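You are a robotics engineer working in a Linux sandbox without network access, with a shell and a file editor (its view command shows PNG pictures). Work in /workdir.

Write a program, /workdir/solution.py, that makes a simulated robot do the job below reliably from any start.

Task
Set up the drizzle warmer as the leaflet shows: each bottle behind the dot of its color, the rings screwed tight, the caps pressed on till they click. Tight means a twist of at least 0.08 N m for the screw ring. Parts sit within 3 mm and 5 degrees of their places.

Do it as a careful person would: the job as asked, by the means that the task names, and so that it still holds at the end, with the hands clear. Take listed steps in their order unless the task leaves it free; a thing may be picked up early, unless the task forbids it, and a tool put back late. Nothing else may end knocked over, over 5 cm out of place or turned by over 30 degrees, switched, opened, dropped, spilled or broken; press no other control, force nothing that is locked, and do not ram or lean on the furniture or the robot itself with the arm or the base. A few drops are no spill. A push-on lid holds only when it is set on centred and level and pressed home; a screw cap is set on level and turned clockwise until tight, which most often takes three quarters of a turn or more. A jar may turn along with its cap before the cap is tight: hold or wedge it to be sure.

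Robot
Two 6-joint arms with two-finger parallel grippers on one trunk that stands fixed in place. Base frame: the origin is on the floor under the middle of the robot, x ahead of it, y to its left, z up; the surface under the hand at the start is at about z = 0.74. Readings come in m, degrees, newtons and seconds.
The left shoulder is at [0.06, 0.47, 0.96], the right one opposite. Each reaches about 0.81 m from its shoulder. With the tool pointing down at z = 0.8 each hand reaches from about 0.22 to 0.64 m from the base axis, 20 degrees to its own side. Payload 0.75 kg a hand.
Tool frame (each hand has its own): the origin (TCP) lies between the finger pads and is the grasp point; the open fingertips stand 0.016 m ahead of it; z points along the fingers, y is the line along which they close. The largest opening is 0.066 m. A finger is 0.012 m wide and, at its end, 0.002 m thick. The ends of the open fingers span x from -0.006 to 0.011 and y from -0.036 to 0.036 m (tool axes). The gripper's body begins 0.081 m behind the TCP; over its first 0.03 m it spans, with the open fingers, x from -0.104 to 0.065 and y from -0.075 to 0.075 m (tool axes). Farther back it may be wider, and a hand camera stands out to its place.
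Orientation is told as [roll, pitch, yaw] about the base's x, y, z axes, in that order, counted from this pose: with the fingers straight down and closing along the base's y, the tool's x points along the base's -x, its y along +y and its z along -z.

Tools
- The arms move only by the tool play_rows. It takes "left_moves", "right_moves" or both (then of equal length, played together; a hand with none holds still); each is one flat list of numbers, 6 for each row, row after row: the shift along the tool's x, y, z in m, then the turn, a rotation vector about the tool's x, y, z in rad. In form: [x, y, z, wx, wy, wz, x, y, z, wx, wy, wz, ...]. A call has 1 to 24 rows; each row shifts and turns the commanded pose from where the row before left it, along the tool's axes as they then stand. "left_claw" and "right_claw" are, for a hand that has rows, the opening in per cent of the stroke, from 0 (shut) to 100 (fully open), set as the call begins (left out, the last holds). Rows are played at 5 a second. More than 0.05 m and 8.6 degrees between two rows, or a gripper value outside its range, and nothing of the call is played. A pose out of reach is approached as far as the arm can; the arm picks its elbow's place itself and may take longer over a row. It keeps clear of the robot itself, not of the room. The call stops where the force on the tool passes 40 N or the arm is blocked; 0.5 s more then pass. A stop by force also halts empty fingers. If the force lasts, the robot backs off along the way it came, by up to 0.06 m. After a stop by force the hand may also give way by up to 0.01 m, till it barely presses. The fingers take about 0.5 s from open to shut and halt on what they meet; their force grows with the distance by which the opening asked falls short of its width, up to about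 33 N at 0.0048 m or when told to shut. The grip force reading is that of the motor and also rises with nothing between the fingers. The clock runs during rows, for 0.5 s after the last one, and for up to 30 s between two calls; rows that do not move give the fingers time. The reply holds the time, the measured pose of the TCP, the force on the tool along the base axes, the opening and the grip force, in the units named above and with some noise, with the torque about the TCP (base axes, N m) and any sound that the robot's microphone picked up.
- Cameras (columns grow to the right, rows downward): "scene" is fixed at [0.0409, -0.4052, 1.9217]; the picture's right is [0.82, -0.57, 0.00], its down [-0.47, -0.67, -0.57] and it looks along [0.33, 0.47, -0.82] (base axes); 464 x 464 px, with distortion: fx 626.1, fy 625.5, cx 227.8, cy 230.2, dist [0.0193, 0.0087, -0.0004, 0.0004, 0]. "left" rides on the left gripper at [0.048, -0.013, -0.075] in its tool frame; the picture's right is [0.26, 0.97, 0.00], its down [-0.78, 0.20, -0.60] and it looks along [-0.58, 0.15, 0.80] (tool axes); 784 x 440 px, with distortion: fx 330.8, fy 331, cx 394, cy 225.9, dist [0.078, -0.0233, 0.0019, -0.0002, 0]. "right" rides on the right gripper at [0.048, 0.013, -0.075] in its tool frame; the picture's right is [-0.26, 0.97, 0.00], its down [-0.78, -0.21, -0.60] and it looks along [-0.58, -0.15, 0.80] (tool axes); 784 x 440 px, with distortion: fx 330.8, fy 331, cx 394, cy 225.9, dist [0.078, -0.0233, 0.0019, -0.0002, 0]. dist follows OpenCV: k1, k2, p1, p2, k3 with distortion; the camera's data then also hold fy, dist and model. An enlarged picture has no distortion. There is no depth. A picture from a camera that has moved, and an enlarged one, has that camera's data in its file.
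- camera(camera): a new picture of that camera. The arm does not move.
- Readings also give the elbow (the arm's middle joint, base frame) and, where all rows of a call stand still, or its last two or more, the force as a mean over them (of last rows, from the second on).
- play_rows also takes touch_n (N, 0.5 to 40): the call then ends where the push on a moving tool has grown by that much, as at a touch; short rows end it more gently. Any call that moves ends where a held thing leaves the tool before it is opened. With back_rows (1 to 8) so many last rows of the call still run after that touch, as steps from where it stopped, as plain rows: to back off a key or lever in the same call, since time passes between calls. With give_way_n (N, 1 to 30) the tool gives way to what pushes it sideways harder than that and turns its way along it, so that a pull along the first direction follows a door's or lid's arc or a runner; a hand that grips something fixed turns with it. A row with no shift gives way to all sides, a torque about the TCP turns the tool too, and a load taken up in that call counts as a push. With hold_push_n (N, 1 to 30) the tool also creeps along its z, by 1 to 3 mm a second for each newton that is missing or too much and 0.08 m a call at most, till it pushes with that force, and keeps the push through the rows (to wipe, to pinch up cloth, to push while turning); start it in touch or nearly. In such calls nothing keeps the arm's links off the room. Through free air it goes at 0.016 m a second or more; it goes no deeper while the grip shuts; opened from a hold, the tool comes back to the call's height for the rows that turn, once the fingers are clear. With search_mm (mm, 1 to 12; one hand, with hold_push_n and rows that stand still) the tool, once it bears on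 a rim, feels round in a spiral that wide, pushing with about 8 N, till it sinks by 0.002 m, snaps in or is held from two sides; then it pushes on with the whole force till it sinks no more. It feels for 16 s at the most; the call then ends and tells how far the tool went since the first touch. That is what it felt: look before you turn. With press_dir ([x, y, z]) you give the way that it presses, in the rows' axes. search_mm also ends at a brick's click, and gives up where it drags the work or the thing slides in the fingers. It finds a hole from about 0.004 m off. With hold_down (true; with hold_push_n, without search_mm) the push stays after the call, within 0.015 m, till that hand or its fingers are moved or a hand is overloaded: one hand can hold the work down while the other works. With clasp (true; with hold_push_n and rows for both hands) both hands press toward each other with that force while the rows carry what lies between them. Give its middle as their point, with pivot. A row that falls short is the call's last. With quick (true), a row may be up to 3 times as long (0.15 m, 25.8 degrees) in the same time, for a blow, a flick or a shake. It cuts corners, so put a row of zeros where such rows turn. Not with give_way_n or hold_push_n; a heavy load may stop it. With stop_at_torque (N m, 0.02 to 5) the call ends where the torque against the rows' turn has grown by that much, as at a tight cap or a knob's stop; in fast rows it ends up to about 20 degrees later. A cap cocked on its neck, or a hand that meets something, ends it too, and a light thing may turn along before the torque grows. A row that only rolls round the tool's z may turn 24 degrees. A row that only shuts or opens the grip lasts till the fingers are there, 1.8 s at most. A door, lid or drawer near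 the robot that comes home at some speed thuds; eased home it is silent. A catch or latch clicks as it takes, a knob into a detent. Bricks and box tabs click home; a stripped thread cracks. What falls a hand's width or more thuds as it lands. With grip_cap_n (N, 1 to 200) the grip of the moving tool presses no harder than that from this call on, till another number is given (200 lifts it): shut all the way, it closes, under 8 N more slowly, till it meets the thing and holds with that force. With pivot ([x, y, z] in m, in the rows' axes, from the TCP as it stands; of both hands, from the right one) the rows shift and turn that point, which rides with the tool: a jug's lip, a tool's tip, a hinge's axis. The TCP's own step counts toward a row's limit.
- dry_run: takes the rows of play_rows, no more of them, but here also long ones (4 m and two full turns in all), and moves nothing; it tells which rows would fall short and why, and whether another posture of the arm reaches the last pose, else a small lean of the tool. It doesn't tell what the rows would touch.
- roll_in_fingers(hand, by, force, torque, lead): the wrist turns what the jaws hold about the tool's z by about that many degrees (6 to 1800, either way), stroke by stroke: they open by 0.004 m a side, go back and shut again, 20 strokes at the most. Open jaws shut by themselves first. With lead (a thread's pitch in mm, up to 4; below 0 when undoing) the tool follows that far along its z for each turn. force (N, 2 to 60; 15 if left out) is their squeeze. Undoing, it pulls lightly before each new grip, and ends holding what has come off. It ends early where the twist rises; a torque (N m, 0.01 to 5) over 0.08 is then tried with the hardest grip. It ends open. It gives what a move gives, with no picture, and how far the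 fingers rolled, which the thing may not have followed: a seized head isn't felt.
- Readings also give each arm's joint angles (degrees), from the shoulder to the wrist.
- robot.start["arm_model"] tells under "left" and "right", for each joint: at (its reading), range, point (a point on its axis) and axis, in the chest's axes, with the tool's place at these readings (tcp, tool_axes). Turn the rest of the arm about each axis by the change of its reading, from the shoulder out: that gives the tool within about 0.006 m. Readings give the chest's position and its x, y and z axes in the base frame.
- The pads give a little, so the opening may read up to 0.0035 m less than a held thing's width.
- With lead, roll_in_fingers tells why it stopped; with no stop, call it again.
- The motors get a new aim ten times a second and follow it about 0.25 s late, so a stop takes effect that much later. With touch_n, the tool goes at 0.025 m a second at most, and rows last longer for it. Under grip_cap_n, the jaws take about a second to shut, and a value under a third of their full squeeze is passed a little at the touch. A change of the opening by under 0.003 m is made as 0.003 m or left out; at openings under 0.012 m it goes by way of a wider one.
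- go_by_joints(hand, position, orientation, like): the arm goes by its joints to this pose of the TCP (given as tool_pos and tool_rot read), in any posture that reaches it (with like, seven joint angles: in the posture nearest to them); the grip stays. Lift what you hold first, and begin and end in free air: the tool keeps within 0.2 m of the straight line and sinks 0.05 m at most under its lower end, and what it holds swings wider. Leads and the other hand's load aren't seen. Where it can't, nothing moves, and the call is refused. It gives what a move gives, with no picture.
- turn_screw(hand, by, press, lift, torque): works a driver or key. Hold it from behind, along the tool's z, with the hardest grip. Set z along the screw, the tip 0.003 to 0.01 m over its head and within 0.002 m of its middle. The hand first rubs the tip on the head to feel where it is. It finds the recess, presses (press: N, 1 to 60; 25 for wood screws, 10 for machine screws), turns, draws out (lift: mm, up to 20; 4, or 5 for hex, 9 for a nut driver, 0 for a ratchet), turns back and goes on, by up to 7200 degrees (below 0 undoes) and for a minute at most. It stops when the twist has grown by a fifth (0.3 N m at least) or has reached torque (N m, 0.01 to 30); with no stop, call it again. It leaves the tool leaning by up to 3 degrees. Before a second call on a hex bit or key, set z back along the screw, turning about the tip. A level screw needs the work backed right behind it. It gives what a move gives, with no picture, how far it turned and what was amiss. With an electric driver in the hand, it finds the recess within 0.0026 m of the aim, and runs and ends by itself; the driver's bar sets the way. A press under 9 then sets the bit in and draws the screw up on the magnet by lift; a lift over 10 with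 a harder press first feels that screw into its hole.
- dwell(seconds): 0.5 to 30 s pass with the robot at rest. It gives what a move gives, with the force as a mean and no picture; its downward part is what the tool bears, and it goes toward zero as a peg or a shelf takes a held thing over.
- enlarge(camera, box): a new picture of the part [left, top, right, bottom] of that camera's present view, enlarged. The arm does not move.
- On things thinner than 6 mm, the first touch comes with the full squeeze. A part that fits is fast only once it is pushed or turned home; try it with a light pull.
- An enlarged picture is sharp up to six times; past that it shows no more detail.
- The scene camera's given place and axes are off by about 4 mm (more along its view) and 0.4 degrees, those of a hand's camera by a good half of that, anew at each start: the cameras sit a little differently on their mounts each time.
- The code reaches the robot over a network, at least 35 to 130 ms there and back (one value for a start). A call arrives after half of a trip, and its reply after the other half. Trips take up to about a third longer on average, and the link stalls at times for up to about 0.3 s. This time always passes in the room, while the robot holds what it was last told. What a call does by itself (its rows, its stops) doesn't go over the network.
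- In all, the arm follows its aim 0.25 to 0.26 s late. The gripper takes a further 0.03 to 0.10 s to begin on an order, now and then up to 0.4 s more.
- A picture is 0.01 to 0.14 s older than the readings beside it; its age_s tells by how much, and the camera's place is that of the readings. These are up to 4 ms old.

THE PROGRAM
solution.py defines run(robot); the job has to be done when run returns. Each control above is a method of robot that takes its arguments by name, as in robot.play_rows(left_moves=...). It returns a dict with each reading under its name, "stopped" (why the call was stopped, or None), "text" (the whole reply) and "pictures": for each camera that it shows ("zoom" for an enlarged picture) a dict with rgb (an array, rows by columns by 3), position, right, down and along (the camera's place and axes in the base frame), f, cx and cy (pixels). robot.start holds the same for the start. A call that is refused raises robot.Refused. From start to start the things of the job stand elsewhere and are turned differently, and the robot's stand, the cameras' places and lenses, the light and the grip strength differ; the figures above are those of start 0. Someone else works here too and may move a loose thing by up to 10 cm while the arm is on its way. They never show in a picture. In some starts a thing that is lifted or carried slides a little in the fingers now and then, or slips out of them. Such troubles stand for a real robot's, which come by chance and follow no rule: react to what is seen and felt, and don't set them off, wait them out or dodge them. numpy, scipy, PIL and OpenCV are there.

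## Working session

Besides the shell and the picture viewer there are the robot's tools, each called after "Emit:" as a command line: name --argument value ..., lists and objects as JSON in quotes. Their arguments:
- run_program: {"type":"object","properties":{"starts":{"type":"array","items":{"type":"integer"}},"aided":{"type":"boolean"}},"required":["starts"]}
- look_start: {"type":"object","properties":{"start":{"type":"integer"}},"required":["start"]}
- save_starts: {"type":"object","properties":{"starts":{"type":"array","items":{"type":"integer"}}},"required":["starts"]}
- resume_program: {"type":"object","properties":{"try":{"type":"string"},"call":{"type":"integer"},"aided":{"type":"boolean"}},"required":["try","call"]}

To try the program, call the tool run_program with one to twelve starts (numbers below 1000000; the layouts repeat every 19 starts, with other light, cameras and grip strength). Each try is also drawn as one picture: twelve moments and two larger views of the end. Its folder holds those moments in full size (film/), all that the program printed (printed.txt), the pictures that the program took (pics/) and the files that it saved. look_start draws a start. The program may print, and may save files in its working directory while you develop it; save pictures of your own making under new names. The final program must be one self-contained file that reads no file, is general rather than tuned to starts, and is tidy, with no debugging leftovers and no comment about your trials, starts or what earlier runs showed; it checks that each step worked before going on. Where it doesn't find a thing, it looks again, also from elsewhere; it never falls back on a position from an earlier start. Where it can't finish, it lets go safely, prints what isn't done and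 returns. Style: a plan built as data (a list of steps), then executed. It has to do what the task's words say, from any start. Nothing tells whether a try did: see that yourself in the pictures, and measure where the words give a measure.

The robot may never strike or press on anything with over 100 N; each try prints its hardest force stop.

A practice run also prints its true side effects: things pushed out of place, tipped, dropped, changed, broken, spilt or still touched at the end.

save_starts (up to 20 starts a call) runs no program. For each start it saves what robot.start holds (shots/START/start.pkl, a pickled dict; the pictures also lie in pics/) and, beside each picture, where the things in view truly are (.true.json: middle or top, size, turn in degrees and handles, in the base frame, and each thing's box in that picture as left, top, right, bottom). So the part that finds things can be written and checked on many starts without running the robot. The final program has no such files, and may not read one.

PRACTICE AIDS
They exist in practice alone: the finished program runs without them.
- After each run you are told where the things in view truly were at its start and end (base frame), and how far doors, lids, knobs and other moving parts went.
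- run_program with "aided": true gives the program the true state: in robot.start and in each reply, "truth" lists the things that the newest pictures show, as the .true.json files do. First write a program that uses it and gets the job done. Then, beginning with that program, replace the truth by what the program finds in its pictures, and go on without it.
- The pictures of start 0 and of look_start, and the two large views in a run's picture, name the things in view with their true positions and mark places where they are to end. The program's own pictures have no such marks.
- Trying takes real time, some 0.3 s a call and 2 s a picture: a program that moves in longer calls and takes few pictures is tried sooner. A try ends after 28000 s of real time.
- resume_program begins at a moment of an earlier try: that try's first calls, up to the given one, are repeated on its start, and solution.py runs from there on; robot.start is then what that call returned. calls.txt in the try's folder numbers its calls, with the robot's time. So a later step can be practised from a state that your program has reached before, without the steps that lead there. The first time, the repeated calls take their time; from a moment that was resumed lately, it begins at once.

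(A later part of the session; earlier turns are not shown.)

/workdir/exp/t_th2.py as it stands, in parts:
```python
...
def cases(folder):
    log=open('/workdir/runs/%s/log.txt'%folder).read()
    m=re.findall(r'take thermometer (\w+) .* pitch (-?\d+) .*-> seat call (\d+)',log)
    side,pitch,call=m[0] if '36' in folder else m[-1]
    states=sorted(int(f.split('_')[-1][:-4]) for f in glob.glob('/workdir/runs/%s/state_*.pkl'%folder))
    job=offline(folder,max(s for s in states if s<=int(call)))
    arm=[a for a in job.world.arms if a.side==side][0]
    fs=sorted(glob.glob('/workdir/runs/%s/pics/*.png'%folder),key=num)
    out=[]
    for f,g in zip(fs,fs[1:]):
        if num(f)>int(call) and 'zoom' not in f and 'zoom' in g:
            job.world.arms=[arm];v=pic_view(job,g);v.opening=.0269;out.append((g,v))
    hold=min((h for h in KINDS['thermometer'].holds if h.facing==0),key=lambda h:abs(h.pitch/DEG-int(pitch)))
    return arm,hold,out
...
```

```bash
cd /workdir && cat src/65_handling.py; cat exp/sh.py; cat exp/x_dbg.py; cat exp/t_state.py; cat exp/x_r.py
```

```text
# ---------------------------------------------------------------------------------------------
# Taking parts up and setting them down
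# ---------------------------------------------------------------------------------------------

MOST_HOPS = 6
SLIDE = 15 * MM  # of a part that the fingers catch again where it is thinner
DROOP = 1.5 * DEG / 0.1  # of a part pinched by a wall, for the distance from the fingers to its middle


class Load:
    """A part between an arm's fingers; `hold` is its pose in the tool's frame.

    `refuge` tells where it can be set down: the pose to let go of it in, and the one it then takes.
    """

    def __init__(self, thing, hold, grip, opening, refuge):
        self.thing, self.grip, self.refuge = thing, grip, refuge
        self.hold = swung(hold, FINGERTIP, grip.pinch * DROOP * np.cross(hold[:3, 2], hold[:3, 3] - FINGERTIP))
        self.opening = min(opening, grip.width)

    @property
    def points(self):
        surface = self.thing.kind.shape.surface
        return apply(self.hold, surface[::len(surface) // 150 + 1])

    def tool_for(self, pose):
        return pose @ inverse(self.hold)

    def follow(self, arm):
        self.thing.pose = arm.here @ self.hold
        if arm.opening < 0.4 * self.opening - 1.2 * MM or "left the tool" in (arm.reply["stopped"] or ""):
            arm.load, self.thing.lost = None, True
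            raise Setback(f"the {self.thing.kind.name} slipped out of the fingers")
        if arm.opening < self.opening - 4 * MM:
            self.thing.pose = shifted(self.thing.pose, -Z * SLIDE)
            self.hold, self.opening = inverse(arm.here) @ self.thing.pose, arm.opening
            raise Setback(f"the {self.thing.kind.name} slid down between the fingers")


def clearing_height(thing, tool, way=Z):
    """How far the tool has to draw back for its fingertips to be well clear of a thing."""
    return max(((thing.points - apply(tool, FINGERTIP)) @ way).max() + 10 * MM, 18 * MM)


def take(world, move):
    """Goes to a part, looks whether it is still there, and picks it up."""
    arm, thing, hold, kind = move.arm, move.thing, move.hold, move.thing.kind
    out = way_out(kind, thing.pose)
    rise = clearing_height(thing, thing.pose @ hold.tool, out)
    arm.grip(hold.grip.opening)
    world.travel(arm, shifted(thing.pose @ hold.tool, out * (rise + 18 * MM)))
    views = [arm.look(thing.points, 8 * MM)]
    freedom = on_table(thing, 2.5) if thing.at_rest else anyhow(thing, 1.5)
    fit = Fit(kind.shape, thing.pose, views, freedom, solids_round(thing, world.others(thing)))
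    if not thing.shown_by(fit):
        thing.lost = True
        raise Setback(f"the {kind.name} is not where it was")
    thing.pose = fit.pose
    if righted(thing, views) is not fit.pose:
        thing.lost = True
        raise Setback(f"the {kind.name} seems to lie the other way round")
    grasp = thing.pose @ hold.tool
    top = shifted(grasp, out * rise)
    arm.shunned.append(grasp)
    arm.settle(shifted(top, -out * 6 * MM), shifted(top, out * 8 * MM), FINGERTIP, 1.2 * MM)
    arm.settle(grasp, top, FINGERTIP, 1.8 * MM, afresh=False)
    if arm.miss(grasp, FINGERTIP)[2] < -1.5 * MM:
        arm.lower(grasp, FINGERTIP)
    arrived = norm(arm.miss(grasp, FINGERTIP)) < 3.5 * MM
    if arrived:
        arm.grip(0, rows=4)
    if not -4.5 * MM < arm.opening - hold.grip.width < 2 * MM + SLACK * hold.grip.pinch:
        thing.lost = True
        raise Setback(f"the fingers did not {'close on' if arrived else 'get down beside'} the {kind.name}")
    arm.shunned.pop()
    thing.seat, astray = move.target if move.station is None else None, not thing.at_rest
    offset = arm.miss(grasp, FINGERTIP) @ arm.here[:3, :3] * [1, 0, 1]
    taken = grasp @ inverse(move.final.tool)
    arm.load = Load(thing, shifted(inverse(move.final.tool), offset), hold.grip, arm.opening,
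                    (taken, taken) if move.station is None else (move.target, move.station))
    arm.lift(60 * MM if astray else 20 * MM)
    if astray:
        with contextlib.suppress(Setback):
            check_hold(arm)


def check_hold(arm, view=None):
    """Finds out how the part sits between the fingers; it may have slid."""
    load, shape = arm.load, arm.load.thing.kind.shape
    view = view or arm.look(load.thing.points, 6 * MM)
    axes, pivot = arm.here[:3, :3], apply(arm.here, FINGERTIP - 4 * MM * Z)
    spin, fits = min(0.1 / shape.radius, 3), []
    poses = [swung(load.thing.pose, pivot, axes[:, 1] * pitch * DEG)
             for pitch in ([0, -5, 5, 10] if shape is PROBE else [0])]
    for slide in (1, 4):
        spins = 0.3 * spin, slide * spin, 0.3 * spin
        fits.append(max((Fit(shape, pose, [view], freedoms((slide, 0.3, slide), spins, axes, pose[:3, 3] - pivot))
                         for pose in poses), key=lambda fit: fit.support))
        if fits[0].support > max(load.thing.kind.sure, 0.6):
            break
    fit = fits[-1] if fits[-1].support > fits[0].support + 0.05 else fits[0]
    if fit.support < SEEN * load.thing.kind.sure:
        raise Setback(f"the {load.thing.kind.name} cannot be made out between the fingers")
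    load.hold, load.thing.pose = inverse(arm.here) @ fit.pose, fit.pose


def let_go(arm):
    thing, opening = arm.load.thing, arm.load.grip.opening
    arm.rest()
    arm.load = None
    arm.grip(opening, rows=2)
    arm.lift(clearing_height(thing, arm.here) + 18 * MM)


def set_down(world, arm):
    """Puts the held part on the table."""
    load, (target, station) = arm.load, arm.load.refuge
    world.travel(arm, shifted(load.tool_for(target), Z * 25 * MM))
    try:
        check_hold(arm)
    except Setback:
        target = shifted(target, Z * 2 * MM)
    else:
        target = shifted(target, Z * (TABLE - apply(target, load.thing.kind.shape.surface)[:, 2].min()))
    goal = load.tool_for(target)
    top = shifted(goal, Z * 16 * MM)
    arm.settle(shifted(goal, Z * 4 * MM), top, FINGERTIP, 1.5 * MM)
    arm.drop(shifted(goal, -Z * MM), top)
    let_go(arm)
    load.thing.pose = station


def bring(world, things, seat, rise, bearers=()):
    """Gets one of some like parts into a hand that can put it on a seat; returns that arm."""
    for _ in range(MOST_HOPS):
        world.find_lost()
        move = world.best_move(things, seat, rise, bearers)
        if not np.isfinite(move.cost):
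            move.thing.lost = True
            raise Setback(f"no way is open to bring a {move.thing.kind.name} to its place")
        take(world, move)
        if move.station is None:
            return move.arm
        set_down(world, move.arm)
        things = [move.thing]
    raise Setback(f"the {things[0].kind.name} does not come to lie as it should")


def leave_here(arm):
    """Lowers the held part onto whatever is under it."""
    thing = arm.load.thing
    arm.slide(Z * (TABLE - thing.points[:, 2].min()), touch_n=15)
    let_go(arm)
    thing.lost = True


def free_hands(world, anywhere=False):
    """After a setback: sets down whatever is held and draws both hands back."""
    for arm in world.arms:
        if not arm.load and not arm.parked:
            arm.rest()
            arm.grip(opening_for(arm.opening), rows=2)
            arm.lift(40 * MM)
    for arm in world.arms:
        if arm.load and anywhere:
            leave_here(arm)
        elif arm.load:
            arm.rest()
            arm.lift(50 * MM)
            set_down(world, arm)


import sys,glob
exec(open('/workdir/exp/dev.py').read())
# sh.py RUN n n .. RUN n ..   (RUN contains '_')
ims=[]
for a in sys.argv[1:]:
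    if '_' in a: run='/workdir/runs/'+a;continue
    fs=sorted(glob.glob(run+'/pics/%03d_*.png'%int(a[1:]))) if a[0]=='p' else sorted(glob.glob(run+'/f%03d_*.jpg'%int(a)))
    for f in fs: ims.append(cv2.resize(cv2.imread(f)[...,::-1],None,fx=.75,fy=.75,interpolation=cv2.INTER_AREA))
sheet(ims,1780)


# ======== development diagnostics (not part of the final program) ========
import pickle, time, traceback
np.set_printoptions(precision=1,suppress=True,linewidth=220,floatmode='fixed',sign=' ')
import builtins
_log=open('log.txt','a',buffering=1)
def print(*a,**k): builtins.print(*a,**k,file=_log)
traceback.print_exc=lambda: print(traceback.format_exc())
class D: n=0;calls=0;truth={};job=None;pics=0;step='';heard=[];robot=None;clock=0
def _draw(fit,label):
    for o in fit.outlines[:2]:
        im=o.view.rgb.copy();gap,clear=o.nearest_edges(3);near=np.hypot(.7,.1*MM*o.view.scale(fit.pose[:3,3]))
        for s,g,c in zip(o.spots,gap,clear): cv2.circle(im,tuple((s*8).round().astype(int).tolist()),10,(0,255,0) if abs(g)<1.5*near and c>.4 else (255,0,0),-1,cv2.LINE_AA,3)
        cv2.putText(im,'%d %s %.2f'%(D.n,label,fit.support),(4,20),0,.7,(255,255,0),2)
        cv2.imwrite('f%03d_%s%s.jpg'%(D.n,label,'' if o is fit.outlines[0] else '_b'),im[...,::-1],[1,85])
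_Fit=Fit
class Fit(_Fit):
    def __init__(self,shape,pose,views,freedom,others=(),coarse=True):
        import sys;who=sys._getframe(1).f_code.co_name;who=sys._getframe(1).f_code.co_qualname.split('.')[0] if who[0]=='<' and 'check_hold' in sys._getframe(1).f_code.co_qualname else who;_Fit.__init__(self,shape,pose,views,freedom,others,coarse)
        if who in('find','fitted','landmark_tracks','take_stock','sight_fingers'): return
        D.n+=1;name=([k for k,v in globals().items() if v is shape]+['whole'])[0].lower();d=difference(self.pose,pose)
        print('    f%d %s %s sup %.2f sh %.2f d'%(D.n,who,name,self.support,self.share),d[:3]/MM,d[3:]/DEG);_draw(self,who+'_'+name)
        if self.support<.5 or D.keep: pickle.dump(dict(name=name,pose=pose,freedom=freedom,views=[{k:x for k,x in v.__dict__.items() if k not in('arm','cache')} for v in views],others=[([k for k,v in globals().items() if v is s][0],p) for s,p in others]),open('f%03d.pkl'%D.n,'wb'))
D.keep=False;D.limit=4000;D.more=900
def truths(p,r=.02):
    for t in D.truth or []:
        m=t.get('centre')
        if m is not None and norm(np.array(m[:2])-p[:2])<r: print('      TRUE',t['name'],t['centre'],t['yaw'],t['tilt'])
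def _wrap(owner,name,after):
    f=owner[name] if isinstance(owner,dict) else getattr(owner,name)
    def g(*a,**k):
        r=f(*a,**k);after(r,*a,**k);return r
    owner.__setitem__(name,g) if isinstance(owner,dict) else setattr(owner,name,g)
def _note(a): return [l[:200] for l in a.reply['text'].split('\n') if not l.strip().startswith(('left_','right_','chest','clock'))]
def _force(a): return np.array(a.reply[a.side+'_wrist_force'])
def _read(r,a,reply):
    if reply is a.robot.start: return
    D.calls+=1;D.clock=reply['clock'];extra=[l for l in reply['text'].split('\n') if 'heard' in l]
    if (reply['stopped'] and 'torque' not in reply['stopped']) or extra: print('    !',D.robot.n,a.side,(reply['stopped'] or '')[:90],*extra)
_wrap(Arm,'read',_read)
_wrap(Arm,'settle',lambda r,a,pose,top,point=np.zeros(3),tolerance=.6*MM,afresh=True:norm(a.miss(pose,point))>tolerance and print('    settle left',a.miss(pose,point)/MM))
_wrap(Arm,'drop',lambda r,a,pose,top:norm(a.miss(pose,FINGERTIP))>4*MM and print('    drop miss',a.miss(pose,FINGERTIP)/MM))
_wrap(Arm,'lower',lambda r,a,pose,point=np.zeros(3),*x,**k:print('    lower miss',a.miss(pose,point)/MM,'F',_force(a)))
_take=take
def take(w,m):
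    print('  take',m.thing.kind.name,m.arm.side,m.thing.middle/MM,'lean %.0f pitch %.0f'%(lean_of(m.thing.pose)/DEG,m.hold.pitch/DEG),'*'*(m.hold.grip.cost>0),'cost %.1f'%m.cost,'->',m.station[:3,3]/MM if m.station is not None else 'seat','call',D.robot.n)
    try: _take(w,m)
    except Setback: print('    opening %.1f'%(m.arm.opening/MM));raise
    print('    took %.1f'%(m.arm.opening/MM),'off',(m.arm.load.hold-inverse(m.final.tool))[:3,3]/MM)
_wrap(globals(),'set_on',lambda r,a,pose,deep,att:print('    set_on',(a.load.thing.pose-pose)[:3,3]/MM,'F',_force(a)))
_wrap(globals(),'tip_in',lambda r,a,rim,*x:print('    tip_in',difference(a.load.thing.pose,rim)[:3]/MM,difference(a.load.thing.pose,rim)[3:]/DEG,'F',_force(a)))
def _turned(r,j,poses,*s,**k):
    a=j.world.arms[0];e=a.miss(poses[-1],Z*.011)/MM
    print(' %d%s:%.2f'%(len(poses),'s'*len(k),a.twist),e if norm(e)>2 else '',end='' if r else 'STOP')
_wrap(Job,'turn_through',_turned)
_wrap(Job,'screw_ring',lambda r,j,s,b:print(' turned %.0f'%(j.turned[s]/DEG)))
_ph=press_home
def press_home(a,goal):
    b=a.clicks;pl=a.play
    def play(*x,**k):
        r=pl(*x,**k)
        if D.keep: print('      step',a.miss(goal,FINGERTIP)/MM,difference(goal,a.here)[3:]/DEG,'over',(a.here-a.aim)[:3,3]/MM,_force(a))
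        return r
    a.play=play
    try: _ph(a,goal)
    finally: del a.play
    return a.clicks>b
_wrap(globals(),'press_home',lambda r,a,goal:print('    pressed',r,a.miss(goal,FINGERTIP)/MM,'over',(a.here-a.aim)[:3,3]/MM,_force(a)))
_wrap(Job,'look_over',lambda r,j,slot:(print('    yaw %.1f of %.1f'%(r[1]/DEG,yaw_of(j.one('cover').pose)/DEG)),truths(j.stacks[slot]['bottle'].middle)))
def _keep(views,name): pickle.dump(dict(views=[dict({k:x for k,x in v.__dict__.items() if k not in('arm','cache')},tint=v.arm.table_tint) for v in views],truth=D.truth),open(name,'wb'))
_wrap(World,'examine',lambda r,*a,**k:setattr(D,'views',r))
_wrap(World,'inspect',lambda r,w,t,p:r or _keep(D.views,'inspect_%d.pkl'%D.robot.n))
_wrap(World,'inspect',lambda r,w,t,p:print('  inspect',t.kind.name,p/MM,r,t.middle/MM,'lean %.0f'%(lean_of(t.pose)/DEG)))
_wrap(World,'take_stock',lambda r,w,v:print('  stock',' '.join('%s%d'%(t.kind.name[:3],t.support*100) for t in w.things),'wall %.3f'%w.wall))
_wrap(Search,'find',lambda r,s,k,*a:s.grid is not AREA and print('    find',k.name,[(round(t.support,2),round(lean_of(t.pose)/DEG)) for t in r]))
import fcntl,ctypes,gc,resource
def _locked(owner,name):
    f=getattr(owner,name)
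    def g(*a,**k):
        if D.lock: return f(*a,**k)
        D.lock=open('/workdir/tmp/heavy.lock');fcntl.flock(D.lock,fcntl.LOCK_EX)
        try: return f(*a,**k)
        finally:
            for v in a[1]: v.cache.clear()
            edge_directions.cache_clear();gc.collect();ctypes.CDLL('libc.so.6').malloc_trim(0);D.lock.close();D.lock=None
    setattr(owner,name,g)
D.lock=None;_locked(World,'take_stock');cv2.setNumThreads(1)
_attempt=attempt
def _save(job,name):
    names={id(t):i for i,t in enumerate(job.world.things)}
    pickle.dump(dict(arms=[dict({k:v for k,v in a.__dict__.items() if k not in('robot','lens','reply','load','lag','drop_lag')},lags=[{k:v for k,v in l.__dict__.items() if k!='linkage'} for l in(a.lag,a.drop_lag)],lens_data=dict(f=a.lens.focal[0],fy=a.lens.focal[1],cx=a.lens.centre[0],cy=a.lens.centre[1],dist=a.lens.bend)) for a in job.world.arms],things=[dict(t.__dict__,kind=t.kind.name) for t in job.world.things],
        world={k:getattr(job.world,k) for k in('wall','clutter','table')},stacks=[{k:names[id(t)] for k,t in s.items()} for s in job.stacks],job=dict(turned=job.turned),n=D.n),open(name,'wb'))
def attempt(job,step):
    def action(*a):
        try: step.action(*a)
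        except Setback: raise
        except Exception: traceback.print_exc();raise
    return _attempt(job,step._replace(action=action))
class Limit(BaseException): pass
class Counter:
    def __init__(s,r): s.r=r;s.n=0;s.start=r.start;s.Refused=r.Refused
    def __getattr__(s,k):
        f=getattr(s.r,k)
        def g(**a):
            s.n+=1
            try: r=f(**a)
            except s.Refused as e: print('    REFUSED',k,str(e)[:200]);raise
            if r.get('truth'): D.truth=r['truth']
            if s.n>D.limit: raise Limit('call limit')
            return r
        return g
_run=run
def run(robot):
    D.robot=Counter(robot);t=time.time()
    try: _run(D.robot)
    except BaseException: traceback.print_exc()
    print('calls',D.robot.n,'clock',D.clock,'real %.0f'%(time.time()-t));builtins.print(open('log.txt').read().split('\n')[-3][:150])
def restore(robot,name,start):
    """Job from a saved state (for resume_program)."""
    S=pickle.load(open(name,'rb'));S0=pickle.load(open('/workdir/shots/%d/start.pkl'%(start%19),'rb'))
    job=Job.__new__(Job);w=job.world=World.__new__(World);w.__dict__.update(S['world']);w.arms=[];D.n=S['n']
    for d in S['arms']:
        a=Arm.__new__(Arm);a.__dict__.update(d);a.robot=robot;a.load=None;a.mirror=1 if a.side=='left' else -1;a.shunned=d.get('shunned',[]);a.clicks=0;a.reply=robot.start
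        pic=dict(rgb=np.zeros((*a.picture_size[::-1],3),np.uint8),**d['lens_data']) if 'lens_data' in d else S0['pictures'][a.side]
        a.lag,a.drop_lag=Lag(a),Lag(a,DROP_BIAS)
        for l,s in zip((a.lag,a.drop_lag),d.get('lags',[])): l.__dict__.update(s)
        a.lens=View(pic,a);w.arms.append(a)
    w.things=[]
    for d in S['things']:
        t=Thing(KINDS[d['kind']],d['pose']);t.__dict__.update(dict(d,kind=KINDS[d['kind']]));w.things.append(t)
    job.stacks=[{k:w.things[i] for k,i in s.items()} for s in S['stacks']]
    job.turned=[0.]*4;job.drawn=False
    for k,v in S.get('job',{}).items(): setattr(job,k,v)
    return job
def resumed(folder,call,first,last=99):
    """Makes run() carry on with PLAN[first:last] from a saved state."""
    global run
    def run(robot):
        global Job
        D.robot=Counter(robot);D.robot.n=call;D.limit=call+D.more;t=time.time()
        job=restore(D.robot,'/workdir/runs/%s/state_%d.pkl'%(folder,call),int(folder.split('start')[1]))
        try:
            if callable(first): first(job)
            else: work_off(job,PLAN[first:last])
        except BaseException: traceback.print_exc()
        print('calls',D.robot.n,'clock',D.clock,'real %.0f'%(time.time()-t))
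def resumed_any(*cases):
    """cases: (clock, folder, call, first, last); the one nearest in clock is taken."""
    global run
    def pick(robot):
        case=min(cases,key=lambda c:abs(c[0]-robot.start['clock']));resumed(*case[1:]);run(robot)
    run=pick
"""offline job from a saved state"""
import sys,os,types,pickle
os.chdir('/workdir/tmp')
src=''.join(open(f).read() for f in sorted(__import__('glob').glob('/workdir/src/[0-9]*.py')))
exec(src);exec(open('/workdir/exp/x_dbg.py').read());print=builtins.print
def offline(folder,call):
    robot=types.SimpleNamespace(start={},n=0)
    return restore(robot,'/workdir/runs/%s/state_%d.pkl'%(folder,call),int(folder.split('start')[1]))
D.limit=1700
_wo=work_off
_lift=Arm.lift;_done=set();RNG=[]
def lift(a,h):
    rng=RNG[0]
    if a.load and a.load.thing.kind.name=='bottle' and a.load.thing.slot in RNG[1] and a.load.thing.slot not in _done:
        t=a.load.thing;_done.add(t.slot);_lift(a,12*MM);w=D.job.world
        for _ in range(200):
            ang=rng.uniform(0,2*np.pi);d=np.array([np.cos(ang),np.sin(ang),0]);end=t.middle+d*.125
            goal=swung(a.here,t.pose[:3,3],np.cross(Z,d)*31*DEG)
            if end[0]>.23 and end[1]<w.wall-.02 and np.isfinite(strain(a,goal[None])[0]) and w.terrain().room(a,goal[None],.06)[0]>8*MM: break
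        a.move(goal);a.load=None;a.grip(.06,rows=5);t.lost=True;print('    TOPPLED toward %.0f'%(ang/DEG))
        raise Setback('the bottle was let fall')
    _lift(a,h)
Arm.lift=lift
def tilts(): print('    TILTS',[(t['name'][:5],t['tilt'],t['yaw']) for t in D.truth if 'bottle' in t['name']])
_wrap(Job,'sight_bottle',lambda r,j,s,v:(print('    bottle',s,'lean %.1f'%(lean_of(r)/DEG),r[:2,2]/DEG),s==3 and tilts()))
def askew(job,slot,d):
    w,arm=job.world,job.world.arms[0];way=job.one('warmer').pose[:3,:3]@unit(np.r_[d,0.]);crown=apply(job.stacks[slot]['bottle'].pose,Z*.137)
    poses=np.array([hand_pose(crown-way*.02,heading(crown-arm.shoulder)+yaw*DEG,pitch*DEG)@frame(-FINGERTIP) for yaw in range(-60,61,15) for pitch in np.arange(0,5)*PITCH_STEP])
    costs=strain(arm,poses)+strain(arm,poses+frame(way*.03)-np.eye(4))-3*abs(poses[:,:3,1]@way);g=poses[costs.argmin()]
    arm.grip(0,rows=3);w.travel(arm,shifted(g,Z*.04));arm.settle(g,shifted(g,Z*.02),FINGERTIP,2*MM)
    arm.through([shifted(g,way*(.02-.009+norm(d)*MM))],4*MM);print('    ASKEW',d,arm.miss(g,FINGERTIP)/MM,_force(arm));arm.lift(.05);arm.grip(STROKE);arm.look();tilts()
def work_off(job,plan):
    D.job=job;rng=np.random.default_rng(int(D.robot.start['pictures']['scene']['rgb'].sum()));RNG[:]=[rng,set(rng.permutation(4)[:2])]
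    slot=int(rng.integers(4))
    u=_wo(job,plan[:9]+[plan[9+slot],plan[13+slot],plan[17+slot]])
    if u: return u
    for d in [(14*rng.choice([-1,1]),0),(20*rng.choice([-1,1]),rng.uniform(-5,5))]:
        askew(job,slot,d);u+=_wo(job,plan[-1:])
    return u
```

```bash
cd /workdir && ls runs/086_start574/pics | grep png | sort -n | awk -F_ '$1>1590 && $1<1700' | tr '\n' ' '; python exp/sh.py 086_start574 $(ls runs/086_start574/pics | grep png | sort -n | awk -F_ '$1>1600 && $1<1700 {print "p"$1}'); cat runs/086_start574/pics/1682_zoom.json; sed -n 1,100p src/25_view.py; sed -n '/# -- camera/,$p' src/30_arm.py
```

```text
1596_zoom.png 1631_zoom.png 1647_zoom.png 1663_zoom.png 1682_zoom.png 1687_zoom.png 1692_zoom.png 1697_zoom.png {"position": [0.2313, 0.0285, 0.9368], "right": [-0.0001, 0.9962, 0.0874], "down": [0.9501, -0.0272, 0.3106], "along": [0.3118, 0.083, -0.9465], "f": 731.6, "cx": 405.4, "cy": 226.1, "age_s": 0.016}# ---------------------------------------------------------------------------------------------
# Pictures
# ---------------------------------------------------------------------------------------------

class View:
    """A picture with its lens and the calibrated pose of its camera."""

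    def __init__(self, picture, arm):
        self.rgb = np.ascontiguousarray(picture["rgb"], np.uint8)
        self.size = np.array(self.rgb.shape[1::-1])
        self.focal = np.array([picture["f"], picture.get("fy", picture["f"])])
        self.centre = np.array([picture["cx"], picture["cy"]])
        self.bend = np.array(picture.get("dist", np.zeros(5)), float)
        self.arm, self.cache = arm, {}
        self.joints, self.opening = arm.q.copy(), arm.opening
        self.pose, self.tool = arm.camera_pose(arm.q, arm.errors), arm.here

    @property
    def eye(self):
        return self.pose[:3, 3]

    def pixels(self, local):
        """Pixels of points given in the camera's frame."""
        spot = local[..., :2] / np.maximum(local[..., 2:], 0.005)
        x, y = spot[..., 0], spot[..., 1]
        k1, k2, p1, p2, _ = self.bend
        square = np.minimum(x * x + y * y, 2.2)
        skew = np.stack([2 * p1 * x * y + p2 * (square + 2 * x * x),
                         p1 * (square + 2 * y * y) + 2 * p2 * x * y], -1)
        return (spot * (1 + k1 * square + k2 * square ** 2)[..., None] + skew) * self.focal + self.centre

    def project(self, points):
        return self.pixels((np.asarray(points) - self.eye) @ self.pose[:3, :3])

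    def normalised(self, pixels):
        lens = np.array([[self.focal[0], 0, self.centre[0]], [0, self.focal[1], self.centre[1]], [0, 0, 1]])
        spots = np.asarray(pixels, float).reshape(-1, 1, 2)
        return cv2.undistortPointsIter(spots, lens, self.bend, None, None, (3, 20, 1e-8))[:, 0]

    def rays(self, pixels):
        spots = self.normalised(pixels)
        return unit(np.c_[spots, np.ones(len(spots))]) @ self.pose[:3, :3].T

    def scale(self, point):
        """Pixels per metre at a point."""
        return self.focal[0] / max((point - self.eye) @ self.pose[:3, 2], 0.02)

    def shows(self, points, border=0):
        spots = self.project(points)
        ahead = (np.asarray(points) - self.eye) @ self.pose[:3, 2] > 0.02
        return ahead & np.all((spots > border) & (spots < self.size - 1 - border), axis=-1)

    def behind_fingers(self, points, margin=0.8 * MM):
        """Whether a finger of the camera's own hand stands between points and the lens."""
        hidden = np.zeros(len(points), bool)
        for side, planes in itertools.product((1, -1), FINGER_PLANES):
            ends = apply(inverse(self.tool), np.vstack([self.eye, points])) * [1, side, 1] - Y * self.opening / 2
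            heights = ends @ planes[:, :3].T + planes[:, 3] - margin
            rise = heights[1:] - heights[0]
            crossing = -heights[0] / np.where(abs(rise) < 1e-9, 1e-9, rise)
            enters = np.where(rise < 0, crossing, 0).max(1)
            leaves = np.where(rise >= 0, crossing, 1).min(1)
            hidden |= np.maximum(enters, 0) < np.minimum(leaves, 1)
        return hidden

    @property
    def fingers(self):
        """Mask of the pixels that the camera's own fingers cover, or nearly."""
        if "fingers" not in self.cache:
            grid = np.stack(np.meshgrid(*(np.arange(2, n, 4) for n in self.size)), -1)
            hidden = self.behind_fingers(self.eye + self.rays(grid), 2.5 * MM).reshape(grid.shape[:2])
            self.cache["fingers"] = cv2.resize(hidden.astype(np.uint8), tuple(self.size), interpolation=0) > 0
        return self.cache["fingers"]

    @property
    def colours(self):
        """The logarithm of the slightly smoothed picture."""
        if "colours" not in self.cache:
            self.cache["colours"] = np.log(cv2.GaussianBlur(self.rgb.astype(np.float32), (0, 0), 0.8) + 12)
        return self.cache["colours"]

    def colours_at(self, points):
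        u, v = np.clip(np.rint(self.project(points)), 0, self.size - 1).astype(int).T
        return self.colours[v, u]

    @property
    def faint(self):
        """Contrast per pixel at which an edge begins to stand out of this picture's grain."""
        if "faint" not in self.cache:
            smooth = np.log(cv2.GaussianBlur(self.rgb.astype(np.float32), (0, 0), 1.0) + 20)
            grain = np.linalg.norm(np.diff(smooth[::3], axis=1), axis=2)
            self.cache["faint"] = 0.008 + 1.5 * float(np.percentile(grain, 35))
        return self.cache["faint"]


    # -- camera

    def view_from(self, tool):
        """The view that the camera would have with the tool at a pose, less its picture."""
        view = copy.copy(self.lens)
        view.tool, view.pose, view.opening = tool, tool @ nudged(self.mount, self.errors[10:16]), self.opening
        return view

    def look(self, points=None, margin=0.0):
        """A picture, enlarged as far as it still shows these points with a margin round them.

        The arm is first given time to stop swinging.
        """
        self.take_reply(self.robot.dwell(seconds=0.5))
        if points is not None:
            local = apply(inverse(self.camera_pose(self.q, self.errors)), np.reshape(points, (-1, 3)))
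            spots, border = self.lens.pixels(local), margin * self.lens.focal[0] / np.maximum(local[:, 2:], 0.05)
            low, high = (spots - border).min(0), (spots + border).max(0)
            half = self.picture_size / 2 * max(((high - low) / self.picture_size).max(), 1 / 5)
            if half[0] < 0.4 * self.picture_size[0]:
                middle = np.clip((low + high) / 2, half, self.picture_size - half)
                box = np.r_[middle - half, middle + half].round().astype(int).tolist()
                return View(self.robot.enlarge(camera=self.side, box=box)["pictures"]["zoom"], self)
        return View(self.robot.camera(camera=self.side)["pictures"][self.side], self)


def eased(rows):
    """Shares of the way at the end of each row, slow over the first two and the last three rows."""
    index = np.arange(rows)
    speed = np.minimum(np.minimum((index + 1) / 2, ((rows - index) / 3) ** 1.5), 1)
    return np.cumsum(speed) / speed.sum()
```

View /workdir/tmp/m1.png

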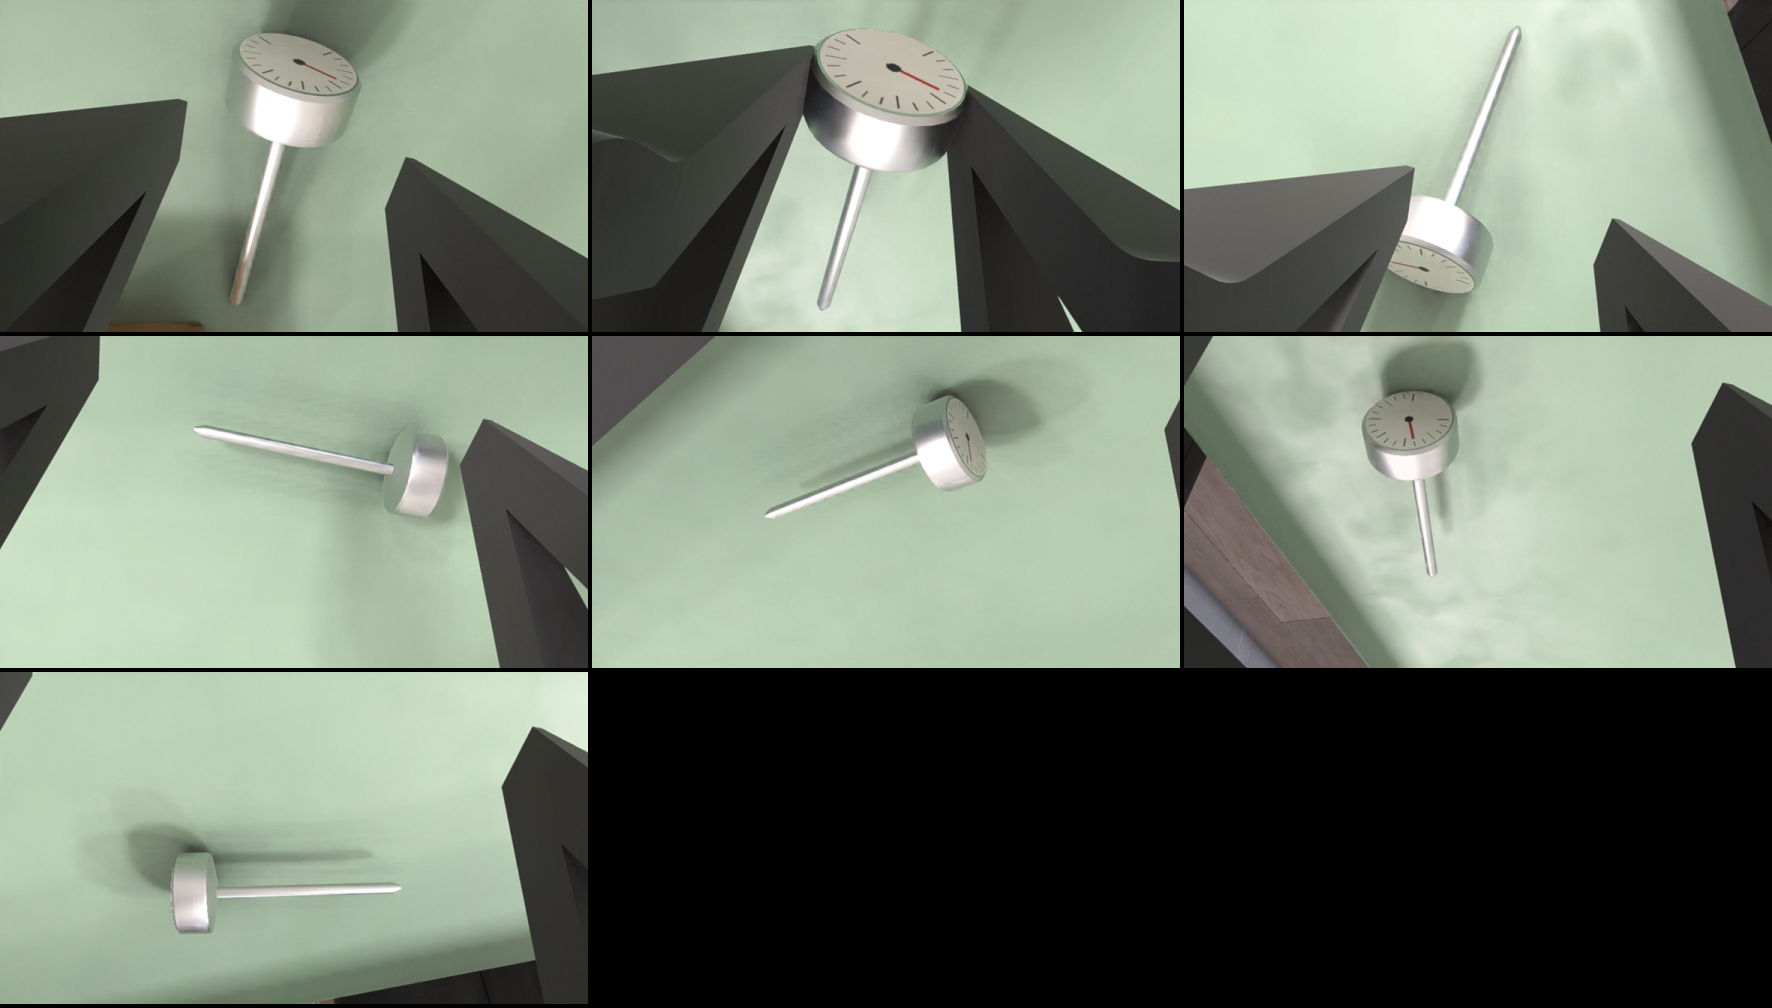

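```bash
cd /workdir && for d in runs/0[5-8]*; do s=${d##*start}; s=${s%%_*}; if [ -f $d/log.txt ] && grep -q "^== 21" $d/log.txt; then echo "$d L$((s%19)) $(grep -m1 '^== 21' $d/log.txt | grep -o 'call [0-9]*') | $(grep 'take thermometer' $d/log.txt | sed 's/  */ /g; s/take thermometer//; s/call.*//' | tr '\n' ';' | cut -c1-230)"; fi; done | tail -42; sed -n '/def take_stock/,/def match/p' src/60_world.py | head -50; grep -n "rests" src/*.py
```

```text
runs/059_start24 L5 call 1406 |   left [ 274.0 600.7 748.8] lean 79 pitch 38 cost 4.3 -> seat ;
runs/059_start26 L7 call 1560 |   left [ 518.8 509.2 748.8] lean 79 pitch 38 cost 6.0 -> seat ;
runs/059_start27 L8 call 1256 |   left [ 273.1 619.1 748.9] lean 79 pitch 82 cost 8.5 -> [ 291.2 249.6 741.4] ;  left [ 291.2 210.0 748.9] lean 79 pitch 38 cost 4.2 -> seat ;
runs/059_start28 L9 call 1509 |   left [ 580.2 328.9 748.9] lean 79 pitch 98 cost 11.1 -> [ 266.5 80.5 741.4] ;  right [ 286.2 46.3 748.9] lean 79 pitch 38 cost 4.1 -> seat ;
runs/059_start30 L11 call 1428 |   left [ 331.8 618.8 748.8] lean 79 pitch -75 cost 10.5 -> [ 340.0 141.7 741.4] ;  left [ 340.0 181.3 748.9] lean 79 pitch 45 cost 5.9 -> seat ;
runs/059_start32 L13 call 1684 |   left [ 683.9 447.3 748.9] lean 79 pitch 105 cost 12.0 -> [ 342.5 284.6 741.4] ;  left [ 342.5 245.0 748.9] lean 79 pitch 45 cost 5.4 -> seat ;  left [ 322.0 249.5 748.9] lean 79 pitch 45 cost 6.7 -> seat ;
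runs/059_start33 L14 call 1450 |   left [ 584.4 375.9 748.8] lean 79 pitch 38 cost 5.3 -> seat ;
runs/059_start34 L15 call 2206 |   left [ 691.9 463.7 748.9] lean 79 pitch 105 cost 18.4 -> [ 343.8 230.8 741.4] ;  left [ 343.8 191.3 748.9] lean 79 pitch 52 cost 11.2 -> seat ;
runs/059_start35 L16 call 1474 |   left [ 354.5 437.6 748.8] lean 79 pitch 82 cost 8.5 -> [ 286.2 243.3 741.4] ;  left [ 286.2 203.7 748.9] lean 79 pitch 38 cost 4.2 -> seat ;
runs/059_start36 L17 call 1381 |   left [ 470.2 567.8 748.7] lean 79 pitch 38 cost 5.5 -> seat ;  left [ 472.4 568.0 748.6] lean 79 pitch 38 cost 5.5 -> seat ;
runs/064_start36 L17 call 1704 |   left [ 478.2 570.9 748.8] lean 79 pitch 38 cost 5.5 -> seat ;
runs/065_start114 L0 call 1354 |   left [ 432.4 651.7 748.8] lean 79 pitch 38 cost 4.6 -> seat ;
runs/065_start115 L1 call 1428 |   left [ 397.9 539.2 748.8] lean 79 pitch -90 cost 9.4 -> [ 392.5 88.3 741.4] ;  right [ 392.5 48.8 748.9] lean 79 pitch 38 cost 4.2 -> seat ;
runs/065_start117 L3 call 1535 |   left [ 489.4 502.3 748.8] lean 79 pitch 90 cost 8.4 -> [ 266.5 56.8 741.4] ;  left [ 471.5 473.7 748.8] lean 79 pitch 45 cost 19.8 -> seat ;
runs/065_start118 L4 call 1420 |   left [ 534.0 549.4 748.9] lean 79 pitch -82 cost 9.9 -> [ 264.0 3.2 741.4] ;  left [ 283.8 37.5 748.9] lean 79 pitch 38 cost 5.1 -> seat ;  left [ 268.2 41.9 749.0] lean 79 pitch 38 cost 6.3 -> seat ;
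runs/065_start120 L6 call 1352 |   left [ 551.4 581.7 748.9] lean 79 pitch 82 cost 9.3 -> [ 401.0 263.0 741.4] ;  left [ 381.2 228.8 748.9] lean 79 pitch 38 cost 4.8 -> seat ;
runs/065_start124 L10 call 1422 |   left [ 291.9 346.5 748.8] lean 79 pitch 38 cost 4.3 -> seat ;
runs/065_start126 L12 call 1587 |   left [ 561.0 517.0 748.8] lean 79 pitch 98 cost 9.0 -> [ 267.7 1.8 741.4] ;  right [287.5 -32.5 748.9] lean 79 pitch 38 cost 4.3 -> seat ;
runs/065_start127 L13 call 1630 |   left [ 682.6 447.9 748.8] lean 79 pitch 105 cost 12.0 -> [ 345.0 254.6 741.4] ;  left [ 345.0 215.0 748.9] lean 79 pitch 45 cost 5.4 -> seat ;
runs/065_start129 L15 call 2411 |   left [ 692.6 465.2 748.9] lean 79 pitch 105 cost 18.0 -> [ 393.8 253.3 741.4] ;  left [ 393.8 213.7 748.9] lean 79 pitch 52 cost 10.8 -> seat ;
runs/065_start131 L17 call 1440 |   left [ 470.7 568.5 748.7] lean 79 pitch 38 cost 5.5 -> seat ;
runs/065_start132 L18 call 1352 |   left [ 302.5 435.2 748.8] lean 79 pitch -90 cost 9.0 -> [ 297.7 192.0 741.4] ;  left [ 317.5 226.3 748.9] lean 79 pitch 38 cost 4.5 -> seat ;
runs/068_start138 L5 call 1373 |   left [ 274.7 600.8 748.8] lean 79 pitch 38 cost 4.3 -> seat ;
runs/068_start140 L7 call 1527 |   left [ 518.2 509.3 748.8] lean 79 pitch 38 cost 5.8 -> seat ;
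runs/068_start141 L8 call 1227 |   left [ 272.7 617.9 748.9] lean 79 pitch 82 cost 8.8 -> [ 325.0 235.8 741.4] ;  left [ 325.0 196.3 748.9] lean 79 pitch 38 cost 4.5 -> seat ;
runs/068_start144 L11 call 1546 |   left [ 331.5 618.3 748.8] lean 79 pitch -75 cost 11.1 -> [ 343.8 137.9 741.4] ;  left [ 343.8 177.5 748.9] lean 79 pitch 45 cost 6.5 -> seat ;
runs/068_start146 L13 call 1588 |   left [ 682.7 447.4 748.9] lean 79 pitch 105 cost 12.0 -> [ 347.5 290.8 741.4] ;  left [ 347.5 251.2 748.9] lean 79 pitch 45 cost 5.4 -> seat ;
runs/068_start147 L14 call 1447 |   left [ 584.7 375.9 748.8] lean 79 pitch 38 cost 5.1 -> seat ;
runs/068_start148 L15 call 2053 |   left [ 692.0 464.4 748.9] lean 79 pitch 105 cost 18.9 -> [ 393.8 252.1 741.4] ;  left [ 393.8 212.5 748.9] lean 79 pitch 52 cost 11.8 -> seat ;
runs/068_start149 L16 call 1377 |   left [ 354.9 437.6 748.8] lean 79 pitch 75 cost 8.5 -> [ 373.5 256.8 741.4] ;  left [ 353.8 222.5 748.9] lean 79 pitch 38 cost 4.2 -> seat ;
runs/068_start154 L2 call 1938 |   left [ 424.3 537.2 748.8] lean 79 pitch -82 cost 9.9 -> [ 386.2 145.4 741.4] ;  left [ 386.2 185.0 748.9] lean 79 pitch 45 cost 5.8 -> seat ;
runs/075_start400 L1 call 1558 |   left [ 395.8 539.8 748.8] lean 79 pitch -82 cost 9.4 -> [ 393.8 120.8 741.4] ;  right [ 393.8 81.3 748.9] lean 79 pitch 38 cost 4.3 -> seat ;
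runs/075_start401 L2 call 1877 |   left [ 424.6 537.8 748.8] lean 79 pitch 45 cost 14.3 -> seat ;
runs/075_start402 L3 call 1540 |   left [ 496.6 513.4 748.7] lean 79 pitch 98 cost 8.8 -> [ 269.0 34.3 741.4] ;  right [ 288.8 0.0 748.9] lean 79 pitch 38 cost 4.0 -> seat ;
runs/075_start403 L4 call 1383 |   left [ 534.7 549.6 748.9] lean 79 pitch -82 cost 9.9 -> [ 269.0 52.0 741.4] ;  left [ 288.8 86.3 748.9] lean 79 pitch 38 cost 5.1 -> seat ;  left [ 275.4 90.7 748.9] lean 79 pitch 38 cost 5.3 -> seat ;
runs/075_start404 L5 call 1327 |   left [ 274.9 602.1 748.8] lean 79 pitch 38 cost 4.2 -> seat ;
runs/075_start405 L6 call 1334 |   left [ 550.4 581.9 748.8] lean 79 pitch 82 cost 9.4 -> [ 297.5 229.6 741.4] ;  left [ 297.5 190.0 748.9] lean 79 pitch 38 cost 5.2 -> seat ;
runs/075_start406 L7 call 1521 |   left [ 518.4 509.3 748.8] lean 79 pitch 38 cost 6.0 -> seat ;
runs/075_start407 L8 call 1227 |   left [ 272.8 619.4 748.8] lean 79 pitch 82 cost 9.1 -> [ 377.5 250.8 741.4] ;  left [ 377.5 211.3 748.9] lean 79 pitch 38 cost 4.7 -> seat ;
runs/075_start412 L13 call 1663 |   left [ 683.0 447.3 748.9] lean 79 pitch 105 cost 12.0 -> [ 346.2 245.8 741.4] ;  left [ 346.2 206.3 748.9] lean 79 pitch 45 cost 5.4 -> seat ;
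runs/075_start413 L14 call 1443 |   left [ 584.7 376.9 748.8] lean 79 pitch 38 cost 5.1 -> seat ;
runs/075_start414 L15 call 2386 |   left [ 692.1 464.0 748.9] lean 79 pitch 105 cost 21.1 -> [ 346.2 205.8 741.4] ;  left [ 346.2 166.2 748.9] lean 79 pitch 52 cost 13.9 -> seat ;
    def take_stock(self, views):
        """Calibrates the arms on the views and finds the kit in them."""
        for arm in self.arms:
            arm.finger_sights = []
            arm.sight_fingers([view for view in views if view.arm is arm][:8])
        for gate, slack in ((8 * DEG, 20), (0.5 * DEG, 2)):
            points, sightings = feature_tracks(views, gate)
            adjust_bundle(self.arms, views, points, sightings, slack=slack)
        for arm in self.arms:
            arm.table_tint = table_tint([view for view in views if view.arm is arm])
        self.things = []
        self.find_kinds(Search(views, AREA), ("warmer", "cover", "liner", "stand", "bottle", "ring"))
        marked = [thing for thing in self.things if len(thing.kind.marks) and thing.support > thing.kind.sure]
        marks, mark_sightings = landmark_tracks(marked, views)
        everything, heights = np.vstack([points, marks]), [TABLE + m[2] for thing in marked for m in thing.kind.marks]
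        misses = adjust_bundle(self.arms, views, everything,
                               np.vstack([sightings, mark_sightings + [0, len(points), 0, 0, 0]]), heights, slack=3)
        for thing in self.things:
            thing.pose[2, 3] = TABLE
            thing.pose = Fit(thing.kind.shape, thing.pose, best_views(views, thing.middle, 6), on_table(thing, 3)).pose
        firm = np.bincount(sightings[:, 1].astype(int), misses[:len(sightings)] > 1.5) == 0
        self.map_clutter(views, everything[:len(points)][firm])
        self.find_kinds(self.search(views, AREA), ("cap", "thermometer", "nozzle"))

    def find_kinds(self, search, names):
        for kind in (KINDS[name] for name in names):
            self.things += search.find(kind, self.things, kind.count, kind.rests[:2 if kind.name == "cap" else 1])

    def search(self, views, grid):
        """A search that keeps to the table and leaves out the bulky things which are no part of the kit."""
        search, cells = Search(views, grid), AREA.cells(grid.floor)
        search.rule_out(grid.grown((self.clutter[cells] > 0) | ~self.table[cells], 2 * MM))
        return search

    def map_clutter(self, views, points):
        """Finds the table's edges and the bulky things that stand on it; tall ones are taken as slopes."""
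        bare, seen = bare_map(views, AREA, self.things)
        clear = AREA.grown(AREA.grown((bare > 0.8) & (seen > 0.1), -15 * MM), 15 * MM)
        rows, columns = (np.nonzero(clear.mean(axis) > 0.12)[0] for axis in (1, 0))
        self.table = np.zeros(AREA.shape, bool)
        self.table[:rows.max(), columns.min():] = True
        self.wall = AREA.floor[rows.max(), 0, 1] + WALL_GAP
        foreign = ndimage.binary_fill_holes((bare < 0.3) & (seen > 0.1) & AREA.grown(self.table, -8 * MM))
        blobs, count = ndimage.label(AREA.grown(AREA.grown(foreign, -19 * MM), 21 * MM))
        self.clutter = (ndimage.binary_fill_holes(blobs) * CLUTTER_HEIGHT).astype(np.uint16)
        high = points[points[:, 2] > TABLE + 0.025]
        for label in range(1, count + 1):
            own = high[blobs[AREA.cells(high)] == label]
            if len(own) > 15 and np.percentile(own[:, 2], 80) > TABLE + CLUTTER_HEIGHT * MM:
                weights = np.ones(len(own))
src/27_parts.py:93:    rests: the ways it can lie on the table, as (lean of its axis, height of its origin);
src/27_parts.py:100:    def __init__(self, name, shape, count, period, sure, rests, grips=(), tint=None, marks=(), pitch=0):
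src/27_parts.py:103:        self.rests = [frame((-np.sin(lean * DEG) * shape.height / 2, 0, lift * MM), turn(Y * lean * DEG))
src/27_parts.py:104:                      for lean, lift in rests]
src/30_arm.py:10:# A joint rests short of its aim by: a bias, a share of its load, and friction without and with load.
src/30_arm.py:22:    """How far each joint rests short of its aim; learnt from the arm's own moves."""
src/46_find.py:37:                   for rest in self.kind.rests)
src/46_find.py:61:    """Freedoms of a thing that rests on the table, `shift` mm from where it is thought to be."""
src/46_find.py:173:    def find(self, kind, known, count, rests=None):
src/46_find.py:177:        fits, guesses = [], [self.guesses(kind, rest) for rest in rests or kind.rests]
src/46_find.py:193:    """Poses of a bottle that seems to lie like this, either way round, but rests with its neck on something."""
src/60_world.py:154:            self.things += search.find(kind, self.things, kind.count, kind.rests[:2 if kind.name == "cap" else 1])
src/60_world.py:256:                                      [shifted(rest, Z * ledge) for rest in kind.rests for ledge in LEDGES])
src/60_world.py:329:        standing = [rest for rest in kind.rests if rest[2, 2] > 0.9]
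src/60_world.py:330:        lying = [rest for rest in kind.rests if abs(rest[2, 2]) < 0.9 and thing.pose[2, 2] < 0.9]
src/60_world.py:332:        rests = [flat(0, 0, 0, yaw) @ rest
src/60_world.py:335:        return [Choices(self.arms, kind, shifted(rest, spot), terrain, 0.04) for rest in rests
```

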